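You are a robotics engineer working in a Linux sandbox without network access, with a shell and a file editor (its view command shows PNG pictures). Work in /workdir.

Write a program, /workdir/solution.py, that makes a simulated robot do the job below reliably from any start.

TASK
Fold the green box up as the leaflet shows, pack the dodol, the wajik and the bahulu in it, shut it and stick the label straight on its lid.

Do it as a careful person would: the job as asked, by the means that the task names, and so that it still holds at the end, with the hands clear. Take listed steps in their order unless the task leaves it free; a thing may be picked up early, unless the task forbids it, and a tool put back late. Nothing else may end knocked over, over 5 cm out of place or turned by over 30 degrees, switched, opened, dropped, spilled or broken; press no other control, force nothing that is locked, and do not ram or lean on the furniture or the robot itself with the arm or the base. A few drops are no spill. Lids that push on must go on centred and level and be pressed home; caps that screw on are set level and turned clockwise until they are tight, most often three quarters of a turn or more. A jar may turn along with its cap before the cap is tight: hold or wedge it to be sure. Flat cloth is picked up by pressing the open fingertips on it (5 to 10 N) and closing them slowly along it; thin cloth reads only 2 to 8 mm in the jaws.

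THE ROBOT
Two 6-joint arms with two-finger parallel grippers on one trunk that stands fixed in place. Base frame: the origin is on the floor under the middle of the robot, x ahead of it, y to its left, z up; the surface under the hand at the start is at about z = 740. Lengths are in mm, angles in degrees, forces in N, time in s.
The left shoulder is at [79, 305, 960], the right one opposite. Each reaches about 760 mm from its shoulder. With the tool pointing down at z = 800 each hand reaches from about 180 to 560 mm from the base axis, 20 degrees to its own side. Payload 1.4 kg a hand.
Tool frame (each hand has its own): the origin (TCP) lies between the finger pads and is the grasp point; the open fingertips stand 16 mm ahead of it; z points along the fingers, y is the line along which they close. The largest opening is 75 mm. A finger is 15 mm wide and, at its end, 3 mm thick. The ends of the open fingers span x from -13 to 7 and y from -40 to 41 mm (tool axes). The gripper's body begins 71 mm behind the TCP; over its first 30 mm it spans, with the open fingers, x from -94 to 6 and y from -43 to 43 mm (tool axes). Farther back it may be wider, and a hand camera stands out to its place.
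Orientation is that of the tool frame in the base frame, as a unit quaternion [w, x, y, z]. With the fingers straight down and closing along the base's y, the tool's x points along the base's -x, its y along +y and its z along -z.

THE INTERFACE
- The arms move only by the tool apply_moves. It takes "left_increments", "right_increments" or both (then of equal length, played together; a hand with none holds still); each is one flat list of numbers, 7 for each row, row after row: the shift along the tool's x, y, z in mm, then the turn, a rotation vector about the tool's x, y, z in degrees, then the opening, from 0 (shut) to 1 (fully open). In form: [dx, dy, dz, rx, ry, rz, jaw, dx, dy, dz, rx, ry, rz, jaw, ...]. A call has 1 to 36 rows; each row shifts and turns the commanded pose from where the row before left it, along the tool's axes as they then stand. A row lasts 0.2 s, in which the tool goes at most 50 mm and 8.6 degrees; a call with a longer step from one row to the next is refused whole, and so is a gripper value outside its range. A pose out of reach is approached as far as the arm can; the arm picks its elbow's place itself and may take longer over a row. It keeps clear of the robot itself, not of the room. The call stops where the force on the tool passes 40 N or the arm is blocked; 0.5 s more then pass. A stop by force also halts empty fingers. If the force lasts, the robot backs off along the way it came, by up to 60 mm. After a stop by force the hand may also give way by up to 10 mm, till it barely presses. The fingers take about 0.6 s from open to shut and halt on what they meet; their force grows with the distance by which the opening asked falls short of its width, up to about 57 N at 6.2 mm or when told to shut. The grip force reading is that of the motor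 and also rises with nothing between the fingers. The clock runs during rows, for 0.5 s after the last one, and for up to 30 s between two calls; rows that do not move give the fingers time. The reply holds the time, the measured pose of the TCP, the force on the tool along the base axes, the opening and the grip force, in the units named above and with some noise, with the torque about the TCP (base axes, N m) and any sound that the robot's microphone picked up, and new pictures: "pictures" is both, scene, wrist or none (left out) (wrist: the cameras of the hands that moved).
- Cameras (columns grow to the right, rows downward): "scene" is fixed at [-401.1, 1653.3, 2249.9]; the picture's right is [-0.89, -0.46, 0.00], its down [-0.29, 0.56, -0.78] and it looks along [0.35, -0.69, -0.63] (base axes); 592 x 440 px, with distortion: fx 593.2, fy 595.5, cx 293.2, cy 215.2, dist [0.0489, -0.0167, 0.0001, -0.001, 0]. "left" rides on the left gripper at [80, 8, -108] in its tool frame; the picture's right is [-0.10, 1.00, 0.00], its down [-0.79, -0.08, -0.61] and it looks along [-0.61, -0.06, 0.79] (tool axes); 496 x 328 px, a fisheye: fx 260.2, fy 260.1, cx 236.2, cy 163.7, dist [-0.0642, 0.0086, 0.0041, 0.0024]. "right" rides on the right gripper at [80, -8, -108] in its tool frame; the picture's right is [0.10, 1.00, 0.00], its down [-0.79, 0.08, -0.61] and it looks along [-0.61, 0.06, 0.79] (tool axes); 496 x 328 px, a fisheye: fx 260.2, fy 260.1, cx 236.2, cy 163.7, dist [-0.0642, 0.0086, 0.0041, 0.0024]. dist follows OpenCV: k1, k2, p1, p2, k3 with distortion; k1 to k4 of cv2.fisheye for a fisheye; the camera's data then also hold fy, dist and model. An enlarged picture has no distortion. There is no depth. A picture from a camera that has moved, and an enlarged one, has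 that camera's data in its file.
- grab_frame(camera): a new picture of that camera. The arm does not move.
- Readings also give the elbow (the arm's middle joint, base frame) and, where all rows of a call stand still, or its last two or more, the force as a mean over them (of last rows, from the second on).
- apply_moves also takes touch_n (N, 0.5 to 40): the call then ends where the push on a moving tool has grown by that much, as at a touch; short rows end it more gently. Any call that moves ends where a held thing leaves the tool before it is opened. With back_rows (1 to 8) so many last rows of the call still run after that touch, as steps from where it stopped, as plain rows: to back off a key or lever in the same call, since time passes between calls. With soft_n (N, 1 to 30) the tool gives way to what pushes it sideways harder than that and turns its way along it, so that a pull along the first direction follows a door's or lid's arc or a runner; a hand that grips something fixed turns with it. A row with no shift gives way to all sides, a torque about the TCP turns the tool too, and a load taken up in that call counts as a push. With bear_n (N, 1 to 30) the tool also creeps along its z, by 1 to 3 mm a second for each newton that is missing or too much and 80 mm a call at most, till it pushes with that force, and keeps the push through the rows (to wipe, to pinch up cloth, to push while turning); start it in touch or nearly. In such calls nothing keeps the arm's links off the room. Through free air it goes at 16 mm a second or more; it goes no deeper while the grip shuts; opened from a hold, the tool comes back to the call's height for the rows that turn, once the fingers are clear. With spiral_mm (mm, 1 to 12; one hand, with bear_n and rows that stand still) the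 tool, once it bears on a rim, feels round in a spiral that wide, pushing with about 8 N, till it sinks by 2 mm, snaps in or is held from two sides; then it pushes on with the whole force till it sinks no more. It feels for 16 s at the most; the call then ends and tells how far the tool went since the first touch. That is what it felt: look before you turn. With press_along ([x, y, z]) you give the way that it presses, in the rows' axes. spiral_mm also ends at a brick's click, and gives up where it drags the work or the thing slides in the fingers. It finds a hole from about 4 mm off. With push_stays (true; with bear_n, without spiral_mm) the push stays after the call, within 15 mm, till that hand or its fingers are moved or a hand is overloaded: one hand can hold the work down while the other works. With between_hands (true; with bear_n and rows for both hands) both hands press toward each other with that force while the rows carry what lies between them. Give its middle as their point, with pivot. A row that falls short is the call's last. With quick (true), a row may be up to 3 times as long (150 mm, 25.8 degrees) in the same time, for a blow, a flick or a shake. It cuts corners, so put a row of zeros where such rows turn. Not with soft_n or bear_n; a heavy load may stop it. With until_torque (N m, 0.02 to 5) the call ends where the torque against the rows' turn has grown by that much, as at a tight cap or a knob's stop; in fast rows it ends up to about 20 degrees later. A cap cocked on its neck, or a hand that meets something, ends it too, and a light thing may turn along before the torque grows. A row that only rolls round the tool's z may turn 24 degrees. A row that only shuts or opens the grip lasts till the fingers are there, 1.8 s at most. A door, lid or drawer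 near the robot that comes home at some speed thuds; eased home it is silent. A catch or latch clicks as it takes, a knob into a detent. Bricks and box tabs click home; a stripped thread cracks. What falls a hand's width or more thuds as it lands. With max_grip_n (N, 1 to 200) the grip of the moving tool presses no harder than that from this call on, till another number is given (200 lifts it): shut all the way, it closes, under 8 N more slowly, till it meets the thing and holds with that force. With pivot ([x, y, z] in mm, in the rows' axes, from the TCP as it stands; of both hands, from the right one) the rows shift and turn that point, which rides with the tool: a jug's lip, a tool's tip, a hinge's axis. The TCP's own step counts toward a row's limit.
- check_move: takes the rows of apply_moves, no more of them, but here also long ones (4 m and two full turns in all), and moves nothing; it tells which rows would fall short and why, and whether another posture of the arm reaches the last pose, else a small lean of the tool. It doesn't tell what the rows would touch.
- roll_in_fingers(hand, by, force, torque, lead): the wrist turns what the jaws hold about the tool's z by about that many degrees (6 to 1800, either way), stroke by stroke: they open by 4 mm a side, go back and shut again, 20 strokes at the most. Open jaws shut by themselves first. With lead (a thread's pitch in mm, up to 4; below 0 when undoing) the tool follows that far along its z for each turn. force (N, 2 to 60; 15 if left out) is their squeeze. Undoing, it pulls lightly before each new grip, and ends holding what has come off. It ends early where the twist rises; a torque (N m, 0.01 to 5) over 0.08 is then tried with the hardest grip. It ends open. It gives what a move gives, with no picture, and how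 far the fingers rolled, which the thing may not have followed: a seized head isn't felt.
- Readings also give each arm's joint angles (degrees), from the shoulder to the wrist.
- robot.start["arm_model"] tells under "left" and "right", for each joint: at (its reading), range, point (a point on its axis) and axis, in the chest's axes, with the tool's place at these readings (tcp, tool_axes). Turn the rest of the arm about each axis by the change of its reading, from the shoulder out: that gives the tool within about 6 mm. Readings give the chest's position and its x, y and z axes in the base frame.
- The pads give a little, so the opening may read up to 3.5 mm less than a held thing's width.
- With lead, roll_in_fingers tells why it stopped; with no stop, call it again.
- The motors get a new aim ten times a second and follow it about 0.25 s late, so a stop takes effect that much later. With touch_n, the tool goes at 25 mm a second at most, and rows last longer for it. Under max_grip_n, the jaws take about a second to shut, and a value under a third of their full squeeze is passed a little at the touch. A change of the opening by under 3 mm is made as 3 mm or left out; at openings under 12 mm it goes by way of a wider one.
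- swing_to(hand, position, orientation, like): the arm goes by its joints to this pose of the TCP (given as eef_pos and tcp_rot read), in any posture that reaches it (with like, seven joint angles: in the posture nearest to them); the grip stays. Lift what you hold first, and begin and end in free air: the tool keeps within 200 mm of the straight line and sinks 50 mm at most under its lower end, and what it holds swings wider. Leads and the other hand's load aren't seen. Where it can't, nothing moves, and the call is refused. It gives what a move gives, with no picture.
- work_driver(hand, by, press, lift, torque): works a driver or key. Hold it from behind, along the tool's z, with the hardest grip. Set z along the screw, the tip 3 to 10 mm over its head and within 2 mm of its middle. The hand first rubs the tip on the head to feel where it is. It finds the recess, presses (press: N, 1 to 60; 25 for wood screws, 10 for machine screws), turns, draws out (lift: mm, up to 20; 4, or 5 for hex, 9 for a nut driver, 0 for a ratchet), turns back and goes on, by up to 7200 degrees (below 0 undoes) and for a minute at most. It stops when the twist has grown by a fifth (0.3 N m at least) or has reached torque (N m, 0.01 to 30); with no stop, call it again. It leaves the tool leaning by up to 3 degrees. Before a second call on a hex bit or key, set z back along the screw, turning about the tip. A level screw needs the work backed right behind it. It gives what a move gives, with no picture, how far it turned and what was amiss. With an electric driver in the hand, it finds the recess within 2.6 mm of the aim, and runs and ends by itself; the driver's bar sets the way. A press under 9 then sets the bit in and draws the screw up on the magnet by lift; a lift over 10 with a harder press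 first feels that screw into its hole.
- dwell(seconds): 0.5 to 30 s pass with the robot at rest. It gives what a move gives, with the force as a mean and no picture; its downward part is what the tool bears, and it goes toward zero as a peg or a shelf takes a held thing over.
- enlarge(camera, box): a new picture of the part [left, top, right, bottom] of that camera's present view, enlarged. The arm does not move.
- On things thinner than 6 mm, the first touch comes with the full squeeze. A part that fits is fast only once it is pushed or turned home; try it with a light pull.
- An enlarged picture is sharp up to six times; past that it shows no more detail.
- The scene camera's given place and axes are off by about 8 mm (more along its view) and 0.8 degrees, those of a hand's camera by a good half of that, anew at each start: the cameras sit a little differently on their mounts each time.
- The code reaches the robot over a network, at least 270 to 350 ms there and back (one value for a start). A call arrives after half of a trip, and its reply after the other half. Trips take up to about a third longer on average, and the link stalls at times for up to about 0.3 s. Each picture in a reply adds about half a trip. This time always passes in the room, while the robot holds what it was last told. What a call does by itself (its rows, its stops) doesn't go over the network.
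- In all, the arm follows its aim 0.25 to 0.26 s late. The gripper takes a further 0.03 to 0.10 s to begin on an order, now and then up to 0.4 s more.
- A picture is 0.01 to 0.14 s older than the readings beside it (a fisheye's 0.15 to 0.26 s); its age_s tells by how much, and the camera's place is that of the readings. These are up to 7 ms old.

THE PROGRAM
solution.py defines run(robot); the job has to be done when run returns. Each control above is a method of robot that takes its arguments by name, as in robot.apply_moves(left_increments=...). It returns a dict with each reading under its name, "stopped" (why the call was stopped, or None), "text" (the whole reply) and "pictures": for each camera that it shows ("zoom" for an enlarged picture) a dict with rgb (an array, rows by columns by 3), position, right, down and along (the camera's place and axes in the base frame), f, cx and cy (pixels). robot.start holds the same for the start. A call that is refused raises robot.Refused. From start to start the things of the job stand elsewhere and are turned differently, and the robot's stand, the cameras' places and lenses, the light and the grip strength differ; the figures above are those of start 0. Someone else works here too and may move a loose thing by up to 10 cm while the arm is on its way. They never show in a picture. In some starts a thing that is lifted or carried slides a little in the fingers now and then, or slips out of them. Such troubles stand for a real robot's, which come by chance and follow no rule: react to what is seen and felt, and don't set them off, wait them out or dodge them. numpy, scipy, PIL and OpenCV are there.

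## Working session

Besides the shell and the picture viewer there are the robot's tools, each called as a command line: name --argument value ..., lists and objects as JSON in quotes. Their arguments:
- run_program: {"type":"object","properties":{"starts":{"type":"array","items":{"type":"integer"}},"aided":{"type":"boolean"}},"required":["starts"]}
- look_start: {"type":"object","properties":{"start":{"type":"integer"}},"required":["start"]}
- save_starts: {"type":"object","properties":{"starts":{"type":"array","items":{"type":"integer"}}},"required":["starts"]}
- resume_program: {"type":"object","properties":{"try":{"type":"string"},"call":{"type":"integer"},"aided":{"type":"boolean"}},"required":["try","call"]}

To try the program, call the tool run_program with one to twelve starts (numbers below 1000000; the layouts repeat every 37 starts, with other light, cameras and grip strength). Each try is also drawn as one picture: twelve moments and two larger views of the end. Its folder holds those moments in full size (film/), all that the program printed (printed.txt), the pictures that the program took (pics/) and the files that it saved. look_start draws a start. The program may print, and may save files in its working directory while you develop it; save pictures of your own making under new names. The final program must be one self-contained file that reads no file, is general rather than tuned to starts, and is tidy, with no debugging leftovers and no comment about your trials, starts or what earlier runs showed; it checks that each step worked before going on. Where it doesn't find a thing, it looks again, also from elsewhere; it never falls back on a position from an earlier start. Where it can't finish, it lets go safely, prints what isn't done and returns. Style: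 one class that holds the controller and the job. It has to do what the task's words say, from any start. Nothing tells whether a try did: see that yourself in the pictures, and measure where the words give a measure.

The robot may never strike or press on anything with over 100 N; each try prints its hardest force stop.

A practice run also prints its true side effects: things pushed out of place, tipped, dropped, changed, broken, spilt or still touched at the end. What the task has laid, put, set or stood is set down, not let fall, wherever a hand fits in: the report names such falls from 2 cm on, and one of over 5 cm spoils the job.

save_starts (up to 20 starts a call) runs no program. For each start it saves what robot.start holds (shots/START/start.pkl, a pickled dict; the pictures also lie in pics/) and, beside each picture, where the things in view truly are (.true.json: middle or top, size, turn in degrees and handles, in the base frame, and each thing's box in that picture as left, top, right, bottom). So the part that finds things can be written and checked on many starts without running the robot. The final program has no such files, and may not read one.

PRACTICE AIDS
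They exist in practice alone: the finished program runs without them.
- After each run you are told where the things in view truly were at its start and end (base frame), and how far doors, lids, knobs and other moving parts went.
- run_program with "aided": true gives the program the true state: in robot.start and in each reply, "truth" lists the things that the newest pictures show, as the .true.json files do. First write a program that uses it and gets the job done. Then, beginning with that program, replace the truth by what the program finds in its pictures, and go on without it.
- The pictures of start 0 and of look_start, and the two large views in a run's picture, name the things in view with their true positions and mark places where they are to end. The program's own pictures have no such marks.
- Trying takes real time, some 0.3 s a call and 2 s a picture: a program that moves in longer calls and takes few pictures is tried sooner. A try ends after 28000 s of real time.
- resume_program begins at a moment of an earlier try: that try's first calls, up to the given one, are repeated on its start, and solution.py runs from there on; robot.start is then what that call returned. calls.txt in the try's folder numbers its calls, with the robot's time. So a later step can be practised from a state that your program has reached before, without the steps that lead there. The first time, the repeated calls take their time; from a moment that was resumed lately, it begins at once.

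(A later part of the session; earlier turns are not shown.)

```bash
cd /workdir && python3 - <<'EOF'
s=open('src/30_plan.py').read()
old=s[s.index("    def holders("):s.index("    def variants(")]
new='''    def holders(self, step):
        """The ways in which shut fingers can press the box to the table while a step is done."""
        if step.holders is None:
            spots = [(x, y, 2 * HALF_CARD) for x in (-70, -35, 0, 35, 70) for y in (-25, 25)]
            for h in HANDS:
                if not any(h + " outer" in slabs for slabs in step.slabs):
                    spots += [(-SIDE[h] * x, y, 2 * HALF_CARD) for x in (122, 143) for y in (-35, 0, 35)]
                elif self.flap_angle(h + " inner") > 165 and h + " outer" not in step.touch:
                    spots += [(-SIDE[h] * 95, y, WALL + 2 * HALF_CARD) for y in (-35, -10, 15)]
            turns, tilts = uprights()
            k, spot = choices(range(len(turns)), range(len(spots)))
            places = np.array(spots)[spot]
            corners = np.array([(-6.5, 0, 0), (6, 0, 0), (0, 2.7, 0), (0, -2.7, 0)])
            at = corners[(turns[k, 2] @ corners.T).argmin(1)] * (tilts[k, None] > 0)
            goals, on_top = placed(turns[k], places, at), places[:, 2] > WALL
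            slabs = {(name, slab[0].round().tobytes()): slab for s in step.slabs[::2] for name, slab in s.items()}
            gaps = self.gap(self.hand_balls("left", shift(Z * 12 * on_top[:, None]) @ goals, 0), slabs)
            good = gaps > 2
            costs = tilts[k] / 5 * (1 + 2 * on_top) + 4 * on_top + abs(places[:, 1]) / 14 - np.minimum(gaps, 8)
            step.holders = SimpleNamespace(
                variety=12, touch=(), goals=np.stack([shift(0, 0, 35) @ goals, goals], 1)[good],
                slabs=[step.slabs[0], slabs], jaws=np.zeros(2), forces=np.array([0 * Z, -HOLD * Z]),
                at=np.stack([at, at], 1)[good], gaps=dict.fromkeys(HANDS, gaps[good]), costs=dict.fromkeys(HANDS, costs[good]))
        return step.holders

'''
s=s.replace(old,new)
old=s[s.index("    def variants("):s.index("    # ---------------------------------------------------------------- doing a step")]
new='''    def variants(self, step, h, place, margin, count, away=None):
        """Some of the variants of a step that a hand can do with the box at a place, the best first."""
        index = np.flatnonzero(step.gaps[h] > 0)
        for keys in ([0], [len(step.jaws) // 2, -1], slice(None)):
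            if not len(index):
                return []
            q, spare = self.motor_angles(h, place @ step.goals[index][:, keys])
            good = (spare.min(1) > 2 + margin / 2) & (abs(np.diff(q, axis=1)).max((1, 2), initial=0) < 200)
            index, q, spare = index[good], q[good], spare[good].min(1)
        costs = step.costs[h][index] - np.minimum(spare, 10)
        ranks = costs + self.random.uniform(0, step.variety, len(costs))
        if away is not None:
            ranks -= np.minimum(norm(carry(place @ step.goals[index, 1], (-30, 0, -110)) - away), 300) / 6
        order, found = np.argsort(ranks), []
        for part in np.split(order, range(count, len(order), count))[:4]:
            if len(found) >= count / 2 or not len(part):
                break
            push = self.torques(self.arms[h], q[part], step.forces @ place[:3, :3].T, step.at[index[part]])
            body = self.body(h, q[part], step.jaws, push)
            room = self.room(body, step.touch).min(1)
            arm = carry(inv(place), body[:, :, 1, len(self.hand):])
            for k, slabs in enumerate(step.slabs):
                for frame, low, high in slabs.values():
                    room = np.minimum(room, box_distance(carry(inv(frame), arm[:, k]), low, high).min(1) - 42)
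            found += [SimpleNamespace(step=step, hand=h, index=index[v], body=body[i], holder=None,
                                      cost=costs[v] - min(room[i], 15)) for i, v in enumerate(part) if room[i] > margin]
        return sorted(found, key=lambda job: job.cost)

    def arrange(self, step, place, margin=0):
        """The best way to do a step with the box at a place, or None."""
        jobs = []
        for h in HANDS:
            found = self.variants(step, h, place, margin, 12)[:12]
            if found and step.held:
                middle = np.mean([job.body[:, 1, len(self.fingers):len(self.hand)] for job in found], (0, 1, 2))
                holders = self.variants(self.holders(step), OTHER[h], place, margin, 40, middle)[:40]
                if not holders:
                    continue
                bodies = np.array([holder.body[1] for holder in holders])[:, None]
                for job in found:
                    gaps = self.apart(job.body[::3], bodies).min(1)
                    costs = np.array([holder.cost for holder in holders]) - np.minimum(gaps, 25) + 99 * (gaps < margin)
                    job.holder, job.cost = holders[costs.argmin()], job.cost + costs.min()
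                found = [job for job in found if self.apart(job.body[:, None], job.holder.body).min() > margin]
            jobs += found
        return min(jobs, key=lambda job: job.cost, default=None)

    def prospects(self, step, places):
        """For many places of the box, the reach that the arms have to spare for a step at best."""
        best = np.full(len(places), -99.0)
        for h in HANDS:
            index = self.random.permutation(np.flatnonzero(step.gaps[h] > 0))[:30]
            k, v = choices(range(len(places)), index)
            spare, count = np.full(len(k), 99.0), len(step.jaws)
            for key in (count * 2 // 3, 0, count // 2, count - 1):
                if len(k):
                    goals = places[k] @ step.goals[v, key]
                    trunk = box_distance(carry(goals, self.hand[-8:, :3]), *PLATE).min(-1) - 45
                    spare = np.min([spare, self.motor_angles(h, goals)[1], trunk], 0)
                    k, v, spare = k[spare > 4], v[spare > 4], spare[spare > 4]
            np.maximum.at(best, k, spare)
        return best

'''
s=s.replace(old,new)
old=s[s.index("    def box_room("):s.index("    def slide(self")]
new='''    def box_room(self, places):
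        """What the box has to spare from each thing about it and from the table's edge, at these places."""
        poses = np.array(list(self.folded().values()))[self.edges.panel]
        points = (poses[:, :3, :3] @ self.edges.points[..., None])[..., 0] + poses[:, :3, 3]
        points = points[np.unique((points / 24).round(), axis=0, return_index=True)[1]]
        points = points[norm(np.maximum(abs(points[:, :2] - (0, 40)) - (70, 60), 0)) > 0].astype(np.float32)
        gaps = [box_distance(carry((inv(frame) @ places).astype(np.float32), points), *np.float32([low, high])).min(-1) - 12
                for frame, low, high in (*self.obstacles.values(), (np.eye(4), *PLATE))]
        floor = carry(places, np.c_[self.panels["floor"].outline, np.zeros(4)])
        weight = carry(places, points.mean(0))[..., 0]
        return np.stack([*gaps, floor[..., 0].min(-1) - self.table_edge + 25, weight - self.table_edge - 60], -1)

    def slide_map(self):
        """A grid of places for the box, how far it has to slide to each, and each one's predecessor on the way."""
        middle = np.array([0, 50 * cos(min(self.angles["back"], 90)), 0])
        x, y, yaw = *carry(self.box, middle)[:2], heading(self.box)
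        axes = (x + 20 * np.arange(-((x - 200) // 20), 1 + max(540 - x, 0) // 20),
                y + 20 * np.arange(-(max(y + 180, 0) // 20), 1 + max(180 - y, 0) // 20), yaw + 8.0 * np.arange(-16, 17))
        grid = np.stack(choices(*axes), -1)
        places, start = planar(*grid.T) @ shift(-middle), norm(grid - (x, y, yaw)).argmin()
        room = np.vstack([self.box_room(part) for part in np.array_split(places, 12)])
        free = np.flatnonzero((room >= np.minimum(room[start] - 2, 0)).all(1))
        room = room[free].min(1)
        i, j = cKDTree(grid[free] / (20, 20, 8)).query_pairs(1.8, output_type="ndarray").T
        lengths = norm((grid[free[i]] - grid[free[j]]) * (1, 1, 2)) * (1 + np.clip(12 - room[i], 0, 30) / 12)
        far, before = dijkstra(coo_matrix((lengths, (i, j)), (len(free),) * 2), False, np.searchsorted(free, start), True)
        return places[free], far + 3 * np.clip(15 - room, 0, 30), before

    def slide_job(self, grips, way):
        """The best of some grips with which a hand can take the box along a way, or along most of it."""
        jobs = []
        for job in grips:
            h, grip = job.hand, job.step.goals[job.index, -2]
            q, spare = self.motor_angles(h, np.stack([way, shift(0, 0, 55) @ way]) @ grip)
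            body = self.body(h, q[0], 40)
            jumps = abs(np.diff(q[0], axis=0, prepend=q[0, :1])).max(1)
            count = np.cumprod((spare.min(0) > 3) & (jumps < 100) & (self.room(body) > 0)).sum()
            if count > 1:
                jobs.append(SimpleNamespace(**{**vars(job), "body": np.concatenate([job.body, body[:count]]), "way": way[:count]}))
                if count == len(way):
                    break
        return max(jobs, key=lambda job: len(job.way), default=None)

    def shift_for(self, steps):
        """A job that slides the box to where some of these steps can be done, or toward such a place."""
        grips = sorted((job for step in self.handles() for h in HANDS for job in self.variants(step, h, self.box, 0, 30)),
                       key=lambda job: job.cost)
        if not grips:
            return None
        places, far, before = self.slide_map()
        some = np.flatnonzero(np.isfinite(far) & (before >= 0))
        some = some[np.argsort(self.random.exponential(1, len(some)) * (far[some] + 100) ** 2)[:260]]
        if not len(some):
            return None
        spare = np.array([self.prospects(step, places[some]) for step in steps])
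        aims = np.array([next(iter(step.after)) for step in steps])
        worth = sum(np.where(spare[aims == aim].max(0) > 4, 120 + 4 * np.minimum(spare[aims == aim].max(0), 20), 0) for aim in set(aims))
        jobs, tries = [], 0
        for k in np.argsort(far[some] - worth):
            hopeful = [step for step, margin in zip(steps, spare[:, k]) if margin > 4]
            tries += len(hopeful)
            if any(self.arrange(step, places[some[k]], 5) for step in hopeful):
                path = [some[k]]
                while before[path[0]] >= 0:
                    path.insert(0, before[path[0]])
                job = self.slide_job(grips, places[path])
                if job and len(job.way) == len(path):
                    return job
                jobs += [(len(path) - 1.3 * len(job.way), job)] if job else []
            if len(jobs) > 5 or tries > 150:
                break
        return min(jobs, key=lambda pair: pair[0])[1] if jobs else None

'''
s=s.replace(old,new)
open('src/30_plan.py','w').write(s)

s=open('src/00_head.py').read()
s=s.replace("from scipy.spatial.transform import Rotation","from scipy.sparse import coo_matrix\nfrom scipy.sparse.csgraph import dijkstra\nfrom scipy.spatial import cKDTree\nfrom scipy.spatial.transform import Rotation")
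open('src/00_head.py','w').write(s)

s=open('src/40_fold.py').read()
s=s.replace("radius, spots = 38, (79 * np.sign(panel.outline[0, 1]) * panel.axis[1],)","radius, spots = 38, (86 * np.sign(panel.outline[0, 1]) * panel.axis[1],)")
s=s.replace('''        turns, tilts = uprights()
        k, spot = choices(range(len(turns)), spots)''','''        turns, tilts = uprights((14, 28, 40))
        k, spot, follow = choices(range(len(turns)), spots, (0, 0.45) if "ear" in name else (0,))
        axis = self.folded()[name][:3, :3] @ panel.axis''')
s=s.replace("goals, depth = self.against(name, {name: a}, turns[k], points)","goals, depth = self.against(name, {name: a}, spin(axis, follow * (a - peak)) @ turns[k], points)")
s=s.replace('''        panel = self.panels[wing]
        frames, start = self.folded({wing: 90}), self.angles["back"]
        flip, lean = choices((1, -1), range(-45, 46, 9))
        slope = start + self.angles["lid"]
        x = panel.axis * flip[:, None]
        turns = aimed(-panel.way * cos(lean[:, None]) + Y * sin(lean[:, None]), x)
        grip = pose(turns, panel.hinge + panel.way * 20 + Y * (172 + 14 * sin(lean[:, None])))
''','''        panel = self.panels[wing]
        frames, start = self.folded({wing: 90}), self.angles["back"]
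        flip, lean, tilt = choices((1, -1), range(-45, 46, 9), (0, -14, 14))
        slope = start + self.angles["lid"]
        x = panel.axis * flip[:, None]
        turns = aimed(-panel.way * cos(lean[:, None]) + Y * sin(lean[:, None]), x)
        grip = swing(panel.hinge, panel.axis, tilt) @ pose(turns, panel.hinge + panel.way * 20 + Y * (172 + 14 * sin(lean[:, None])))
''').replace("self.swing_back, abs(lean) / 12,","self.swing_back, abs(lean) / 12 + abs(tilt) / 4,")
s=s.replace("force = frames[wall][:3, :3] @ (Z - panel.way * 0.8 * sin(min(angles[wall], 90))) * normal","force = frames[wall][:3, :3] @ (Z * normal - panel.way * max(6, 0.8 * normal * sin(min(angles[wall], 90))))")
s=s.replace('''h + " wing", 148, 22, -85) for h in HANDS]''','''h + " wing", 148, 22, -100) for h in HANDS]''').replace("self.push_step, name, 152, 6)","self.push_step, name, 143, 10)").replace("if a[name] < 76]","if a[name] < 73]")
s=s.replace("def roll_step(self, side):","def roll_step(self, side, deep):").replace("at(90, 152, 42, 29, 0, 5, rows=2), at(90, 166, 46, 20, 0, 4, rows=2), at(90, 174, 50, 14, 0, 2, rows=2)]","at(90, 152, 40, 28, 0, 5, rows=2), at(90, 166, (40 + deep) / 2, 20, 0, 4, rows=2), at(90, 174, deep, 14, 0, 2, rows=2)]").replace("at(90, 180, 50, 10, 0, 0)","at(90, 180, deep, 10, 0, 0)").replace("at(90, 180, 50, 30, 0, 0, -10, 75)","at(90, 180, deep, 30, 0, 0, -10, 75)")
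s=s.replace("steps.append((0, self.roll_step, side))","steps += [(0, self.roll_step, side, 48), (1, self.roll_step, side, 36)]")
s=s.replace("choices((0, 14, -14), (1, -1), (0, 12, -12, 24, -24), (25, 15))","choices((0, 12, -12, 24, -24), (1, -1), (0, 12, -12, 24, -24), (25, 15))")
open('src/40_fold.py','w').write(s)
s=open('maps.py').read()
s=s.replace("lid=-48","lid=-56").replace("148,22,-85","148,22,-100").replace("152,6","143,10").replace("[P.roll_step('right')]","[P.roll_step('right',d) for d in (48,36)]").replace("_ear=85","_ear=80")
s=s.replace("'roll':(","'raise2':(dict(pre5,left_outer=90,left_top=90,left_inner=90),lambda:[P.raise_step('right',s) for s in (120,100)]),'roll2':(dict(pre5,right_outer=50,left_outer=90,left_top=90,left_inner=90),lambda:[P.roll_step('right',d) for d in (48,36)]),'roll':(")
open('maps.py','w').write(s)
EOF
(python3 maps.py back,fe,be > /tmp/m1.txt & python3 maps.py raise,roll,raise2,roll2 > /tmp/m2.txt; wait); paste <(cut -c1-46 /tmp/m2.txt | awk '{printf "%-46s\n",$0}') <(cut -c1-46 /tmp/m1.txt)
```

```text
[(16, 30), (17, 30)]                          	[(32, 66), (32, 66)]
raise y 0  (rows x; columns yaw -180..165 by 1	back y 0  (rows x; columns yaw -180..165 by 15
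   480 |.rrrrr|rrrr..|...lll|l.lll.           	   480 |....rr|.ll...|...r..|...l..
   440 |rrrrrr|rrrrr.|..llll|llllll           	   440 |...rrr|llll..|..rr..|...ll.
   400 |..rrrr|rrrrrr|.lllll|llllll           	   400 |..rrrl|lllll.|...r..|...l..
   360 |...rrr|rrrrr.|..llll|lllll.           	   360 |..rrrl|lrlll.|......|......
   320 |.....r|rrrr..|...lll|lll...           	   320 |.rr...|....ll|......|......
   280 |......|rrr...|...lll|lll...           	   280 |......|......|......|......
   240 |......|.rr...|....ll|ll....           	   240 |......|......|......|......
   200 |......|......|.....l|l.....           	   200 |......|......|......|......
   0.10s each                                 	   0.07s each
[(4, 100), (11, 100)]                         	[(105, 400)]
roll y 0  (rows x; columns yaw -180..165 by 15	fe y 0  (rows x; columns yaw -180..165 by 15)
   480 |.rr.rr|rrr...|......|.llll.           	   480 |..rrrr|rrrrrr|r.....|lllll.
   440 |.rr.rr|rrrr..|......|llllll           	   440 |..rrrr|rrrrrr|rr...l|llllll
   400 |....rr|rrrr..|.....l|lllll.           	   400 |lrrrrr|rrrrrr|rr..ll|llllll
   360 |....r.|rrrrr.|....ll|llll..           	   360 |ll...r|rrrrrr|...lll|llllll
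   320 |......|.rrr..|....ll|lll...           	   320 |......|rrrrrr|r..lll|llllll
   280 |......|..r...|...lll|ll....           	   280 |......|.r....|...lll|llll..
   240 |......|......|....ll|l.....           	   240 |......|......|.....l|lll...
   200 |......|......|.....l|l.....           	   200 |......|......|......|ll....
   0.05s each                                 	   0.17s each
[(16, 30), (17, 30)]                          	[(32, 400)]
raise2 y 0  (rows x; columns yaw -180..165 by 	be y 0  (rows x; columns yaw -180..165 by 15)
   480 |r.rrrr|rrrr..|...lll|llllll           	   480 |.rrrrr|rrr...|.....l|llll..
   440 |rrrrrr|rrrrr.|..llll|llllll           	   440 |rrrrrr|rrrr..|....ll|lllll.
   400 |...rrr|rrrrrr|.lllll|llllll           	   400 |.rrrrr|rrrrr.|....ll|lllll.
   360 |...rrr|rrrr..|.lllll|lllll.           	   360 |...rrr|rrrr..|...lll|lll...
   320 |.....r|rrrr..|..llll|lll...           	   320 |......|rrrr..|..llll|ll....
   280 |......|.rrr..|..llll|lll...           	   280 |......|.rr...|..llll|......
   240 |......|......|...lll|ll....           	   240 |......|......|.....l|......
   200 |......|......|......|l.....           	   200 |......|......|......|......
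   0.12s each                                 	   0.07s each
[(4, 100), (11, 100)]                         	
roll2 y 0  (rows x; columns yaw -180..165 by 1	
   480 |.rrrrr|rrr...|......|.lllll           	
   440 |rrrrrr|rrrr..|......|lllll.           	
   400 |...rrr|rrrr..|.....l|lllll.           	
   360 |....r.|rrrrr.|....ll|llll..           	
   320 |......|.rrrr.|....ll|lll...           	
   280 |......|..rr..|...lll|ll....           	
   240 |......|......|...lll|l.....           	
   200 |......|......|.....l|l.....           	
   0.05s each                                 	
```

```bash
cd /workdir && cat > dry.py <<'EOF'
import glob, pickle, sys, time, os, json
os.environ['OPENBLAS_NUM_THREADS']='1'
exec(''.join(open(f).read() for f in sorted(glob.glob('/workdir/src/[0-8]*.py'))))
np.set_printoptions(precision=0, suppress=True, linewidth=200)
class Dry(Packer):
    def begin(s, job): s.job=job; raise Snag('dry')
    def recover(s, e): pass
    def inspect(s, h, after, disturbed=()):
        s.angles.update(after); j=s.job
        if hasattr(j,'way'):
            s.box_places.append(np.r_[j.way[-1,:2,3],heading(j.way[-1])]+s.random.normal(0,1,3)*(4,4,2)); s.log.append('>%d,%d,%d'%tuple(s.box_places[-1]))
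        else: s.log.append(j.step.title.replace('left ','l').replace('right ','r').replace('lever ','L').replace('fold ','F').replace('push ','P').replace(' ','').replace('wing','w').replace('inner','i').replace('front','f').replace('back','b').replace('ear','e').replace('tuck','t'))
def load(n):
    st=pickle.load(open(f'shots/{n}/start.pkl','rb')); p=Dry(SimpleNamespace(start=st)); p.log=[]
    T={t['name']:t for f in glob.glob(f'shots/{n}/pics/*.true.json') for t in json.load(open(f))['things']}
    p.box_places=[np.r_[T['green box']['centre'][:2],T['green box']['yaw']]]
    for k in ('dodol','wajik','bahulu'):
        if k in T: p.obstacles[k]=(planar(*T[k]['centre'][:2],T[k]['yaw']),np.array([-23,-42.5,0]),np.array([23,42.5,18]))
    if 'label' in T:
        L=planar(*T['label']['centre'][:2],T['label']['yaw'])
        p.obstacles['feeder']=(L,np.array([-60,-18,0]),np.array([60,104,76])); p.obstacles['label']=(L,np.array([-30,-40,70]),np.array([30,40,78]))
    p.obstacles['leaflet']=(planar(max(620,carry(p.box,p.edges.points)[:,0].max()+20),0,0)@swing(np.zeros(3),Y,20.),np.array([0,-400,0]),np.array([200,400,220]))
    p.table_edge=min(200,p.box[0,3]-60); p.T=T
    return p
if __name__=='__main__':
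  for n in eval(sys.argv[1]):
    p=load(n); t=time.time(); res='LONG'
    try:
        for k in range(45):
            steps=p.folding_steps()
            if not steps: res='ok'; break
            p.advance(steps)
    except Snag as e: res='STUCK '+str(sorted({s.title for r,s in steps}))
    print(n,p.box_places[0],res,'%d steps %d slides %.0fs'%(len(p.log),sum(x[0]=='>' for x in p.log),time.time()-t),' '.join(p.log) if res!='ok' or len(sys.argv)>2 else ' '.join(x for x in p.log if x[0]=='>'),flush=True)
EOF
(timeout 570 python3 dry.py "range(0,27,2)" > /tmp/m1.txt 2>&1 & timeout 570 python3 dry.py "range(1,27,2)" > /tmp/m2.txt 2>&1; wait); cat /tmp/m1.txt /tmp/m2.txt | sort -n | cut -c1-330
```

```text
0 [ 363.  128. -136.] ok 28 steps 6 slides 43s >366,161,174 >376,166,-176 >417,168,-148 >394,141,-87 >362,120,39 >346,123,71
1 [222. 133. -87.] ok 28 steps 6 slides 46s >281,134,-88 >311,116,-73 >351,97,-72 >375,92,-81 >370,97,42 >371,93,69
2 [ 368. -205.  -57.] ok 28 steps 6 slides 49s >314,-165,-94 >378,-122,-115 >353,-120,-109 >380,-141,-101 >348,-119,139 >350,-116,115
3 [425. -61.  50.] STUCK ['push left back ear'] 25 steps 5 slides 44s Lli Fli115 Lrw Lf Ff148 Frw110 Prw >425,11,132 Llw Lt Ft155 Flw110 Plw >442,10,135 Lri Fri115 brw148 Prfe >365,-32,135 Plfe >351,83,48 Prbe raiseright >350,84,73 rollright
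4 [ 366.  -59. -118.] ok 27 steps 5 slides 44s >285,-140,-94 >366,-22,-148 >306,0,-110 >328,-6,-98 >366,-10,-79
5 [461.  50. 141.] ok 27 steps 5 slides 43s >464,1,40 >409,61,65 >353,120,64 >327,45,154 >352,22,101
6 [ 251.  -17. -112.] ok 27 steps 5 slides 42s >354,-14,-153 >406,40,-143 >363,-6,-93 >313,-11,-77 >309,11,-60
7 [438. -87.  -5.] ok 30 steps 7 slides 46s >424,-65,10 >368,-118,-31 >411,-114,-34 >372,42,53 >349,83,68 >391,-55,125 >365,-52,99
8 [ 349.  -46. -103.] ok 28 steps 6 slides 43s >265,-125,-85 >393,-7,-155 >393,11,-157 >356,-148,114 >359,31,25 >360,32,63
9 [311.  24. -86.] ok 27 steps 5 slides 45s >253,-6,-96 >398,20,-174 >387,20,-155 >331,33,-99 >316,54,-73
10 [ 325.   72. -140.] STUCK ['lever right inner'] 12 steps 1 slides 8s Lli Fli115 Lt Ft155 Lf Ff148 Lrw Frw152 >380,68,-178 Llw Flw110 Plw
11 [ 369.  140. -171.] ok 26 steps 4 slides 40s >411,132,-145 >353,106,-87 >341,66,32 >359,31,73
12 [389.  88.  53.] ok 31 steps 7 slides 55s >382,96,21 >397,69,-2 >421,70,-2 >360,135,52 >353,137,75 >350,-79,131 >348,-83,115
13 [419.  20. 156.] ok 28 steps 5 slides 55s >354,-34,-122 >316,-32,-105 >338,-10,-100 >307,-29,-74 >335,-31,-71
14 [ 283.  -23. -118.] ok 28 steps 6 slides 48s >357,-3,-148 >416,-8,-148 >386,-8,-147 >314,-27,-107 >319,-50,-83 >340,-60,-64
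15 [514.  98. 135.] ok 27 steps 5 slides 45s >473,25,47 >380,42,66 >379,107,64 >310,13,160 >305,-3,-149
16 [541.  69. 121.] ok 29 steps 7 slides 46s >420,26,122 >449,-12,37 >454,0,47 >382,20,54 >355,64,55 >334,15,152 >349,12,106
17 [524.  63.  72.] STUCK ['push left back ear'] 23 steps 4 slides 38s Llw Flw152 Lrw Lt Ft155 Frw110 Prw >441,74,87 Lri Fri115 Lf Ff148 >436,24,56 Lli Fli115 >432,43,56 brw148 Plfe Prbe >369,87,65 Prfe raiseright rollright
18 [440. -18. -63.] ok 27 steps 5 slides 49s >294,151,-93 >333,90,-70 >387,-7,-84 >390,8,-88 >331,8,-79
19 [ 343.  121. -106.] ok 27 steps 5 slides 41s >279,159,-93 >385,2,-34 >358,81,56 >338,-169,135 >346,-166,101
20 [367.  59. -65.] ok 28 steps 6 slides 48s >270,129,-96 >350,19,-64 >337,3,-80 >355,-32,-88 >273,-13,-73 >316,-6,-64
21 [324. -73. -74.] ok 27 steps 5 slides 42s >263,-110,-96 >391,-18,-141 >312,0,-80 >332,94,-82 >350,36,-100
22 [305. -53. -88.] ok 30 steps 8 slides 59s >261,-112,-89 >325,-93,-105 >371,-58,-97 >334,-63,-74 >312,-60,-83 >338,-86,-70 >299,31,-87 >342,27,-100
23 [368.  42. -87.] ok 28 steps 6 slides 54s >272,122,-84 >341,66,-69 >321,8,-78 >342,24,-81 >330,-119,-106 >369,-135,-97
```

```bash
cd /workdir && ls && wc -l src/*.py ex/*.py
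```

```text
an1.py
an10.py
an11.py
an2.py
an3.py
an4.py
an5.py
an6.py
an7.py
an8.py
an9.py
an9.txt
cal9.pkl
diag.py
dry.py
e1.py
e10.py
e11.py
e2.py
e3.py
e4.py
e5.py
e6.py
e7.py
e8.py
e9.py
ex
lay.py
lib0.py
lib1.py
maps.py
mk.sh
mont.py
pics
runs
shots
sim
sm.sh
solution.py
src
start0
t1.py
v
vis0.py
   146 src/00_head.py
    94 src/01_const.py
   221 src/10_arm.py
   140 src/15_room.py
   419 src/20_vision.py
   251 src/30_plan.py
   339 src/40_fold.py
     4 src/99_run.py
    57 ex/dev.py
   130 ex/x1.py
    31 ex/x2.py
  1832 total
```

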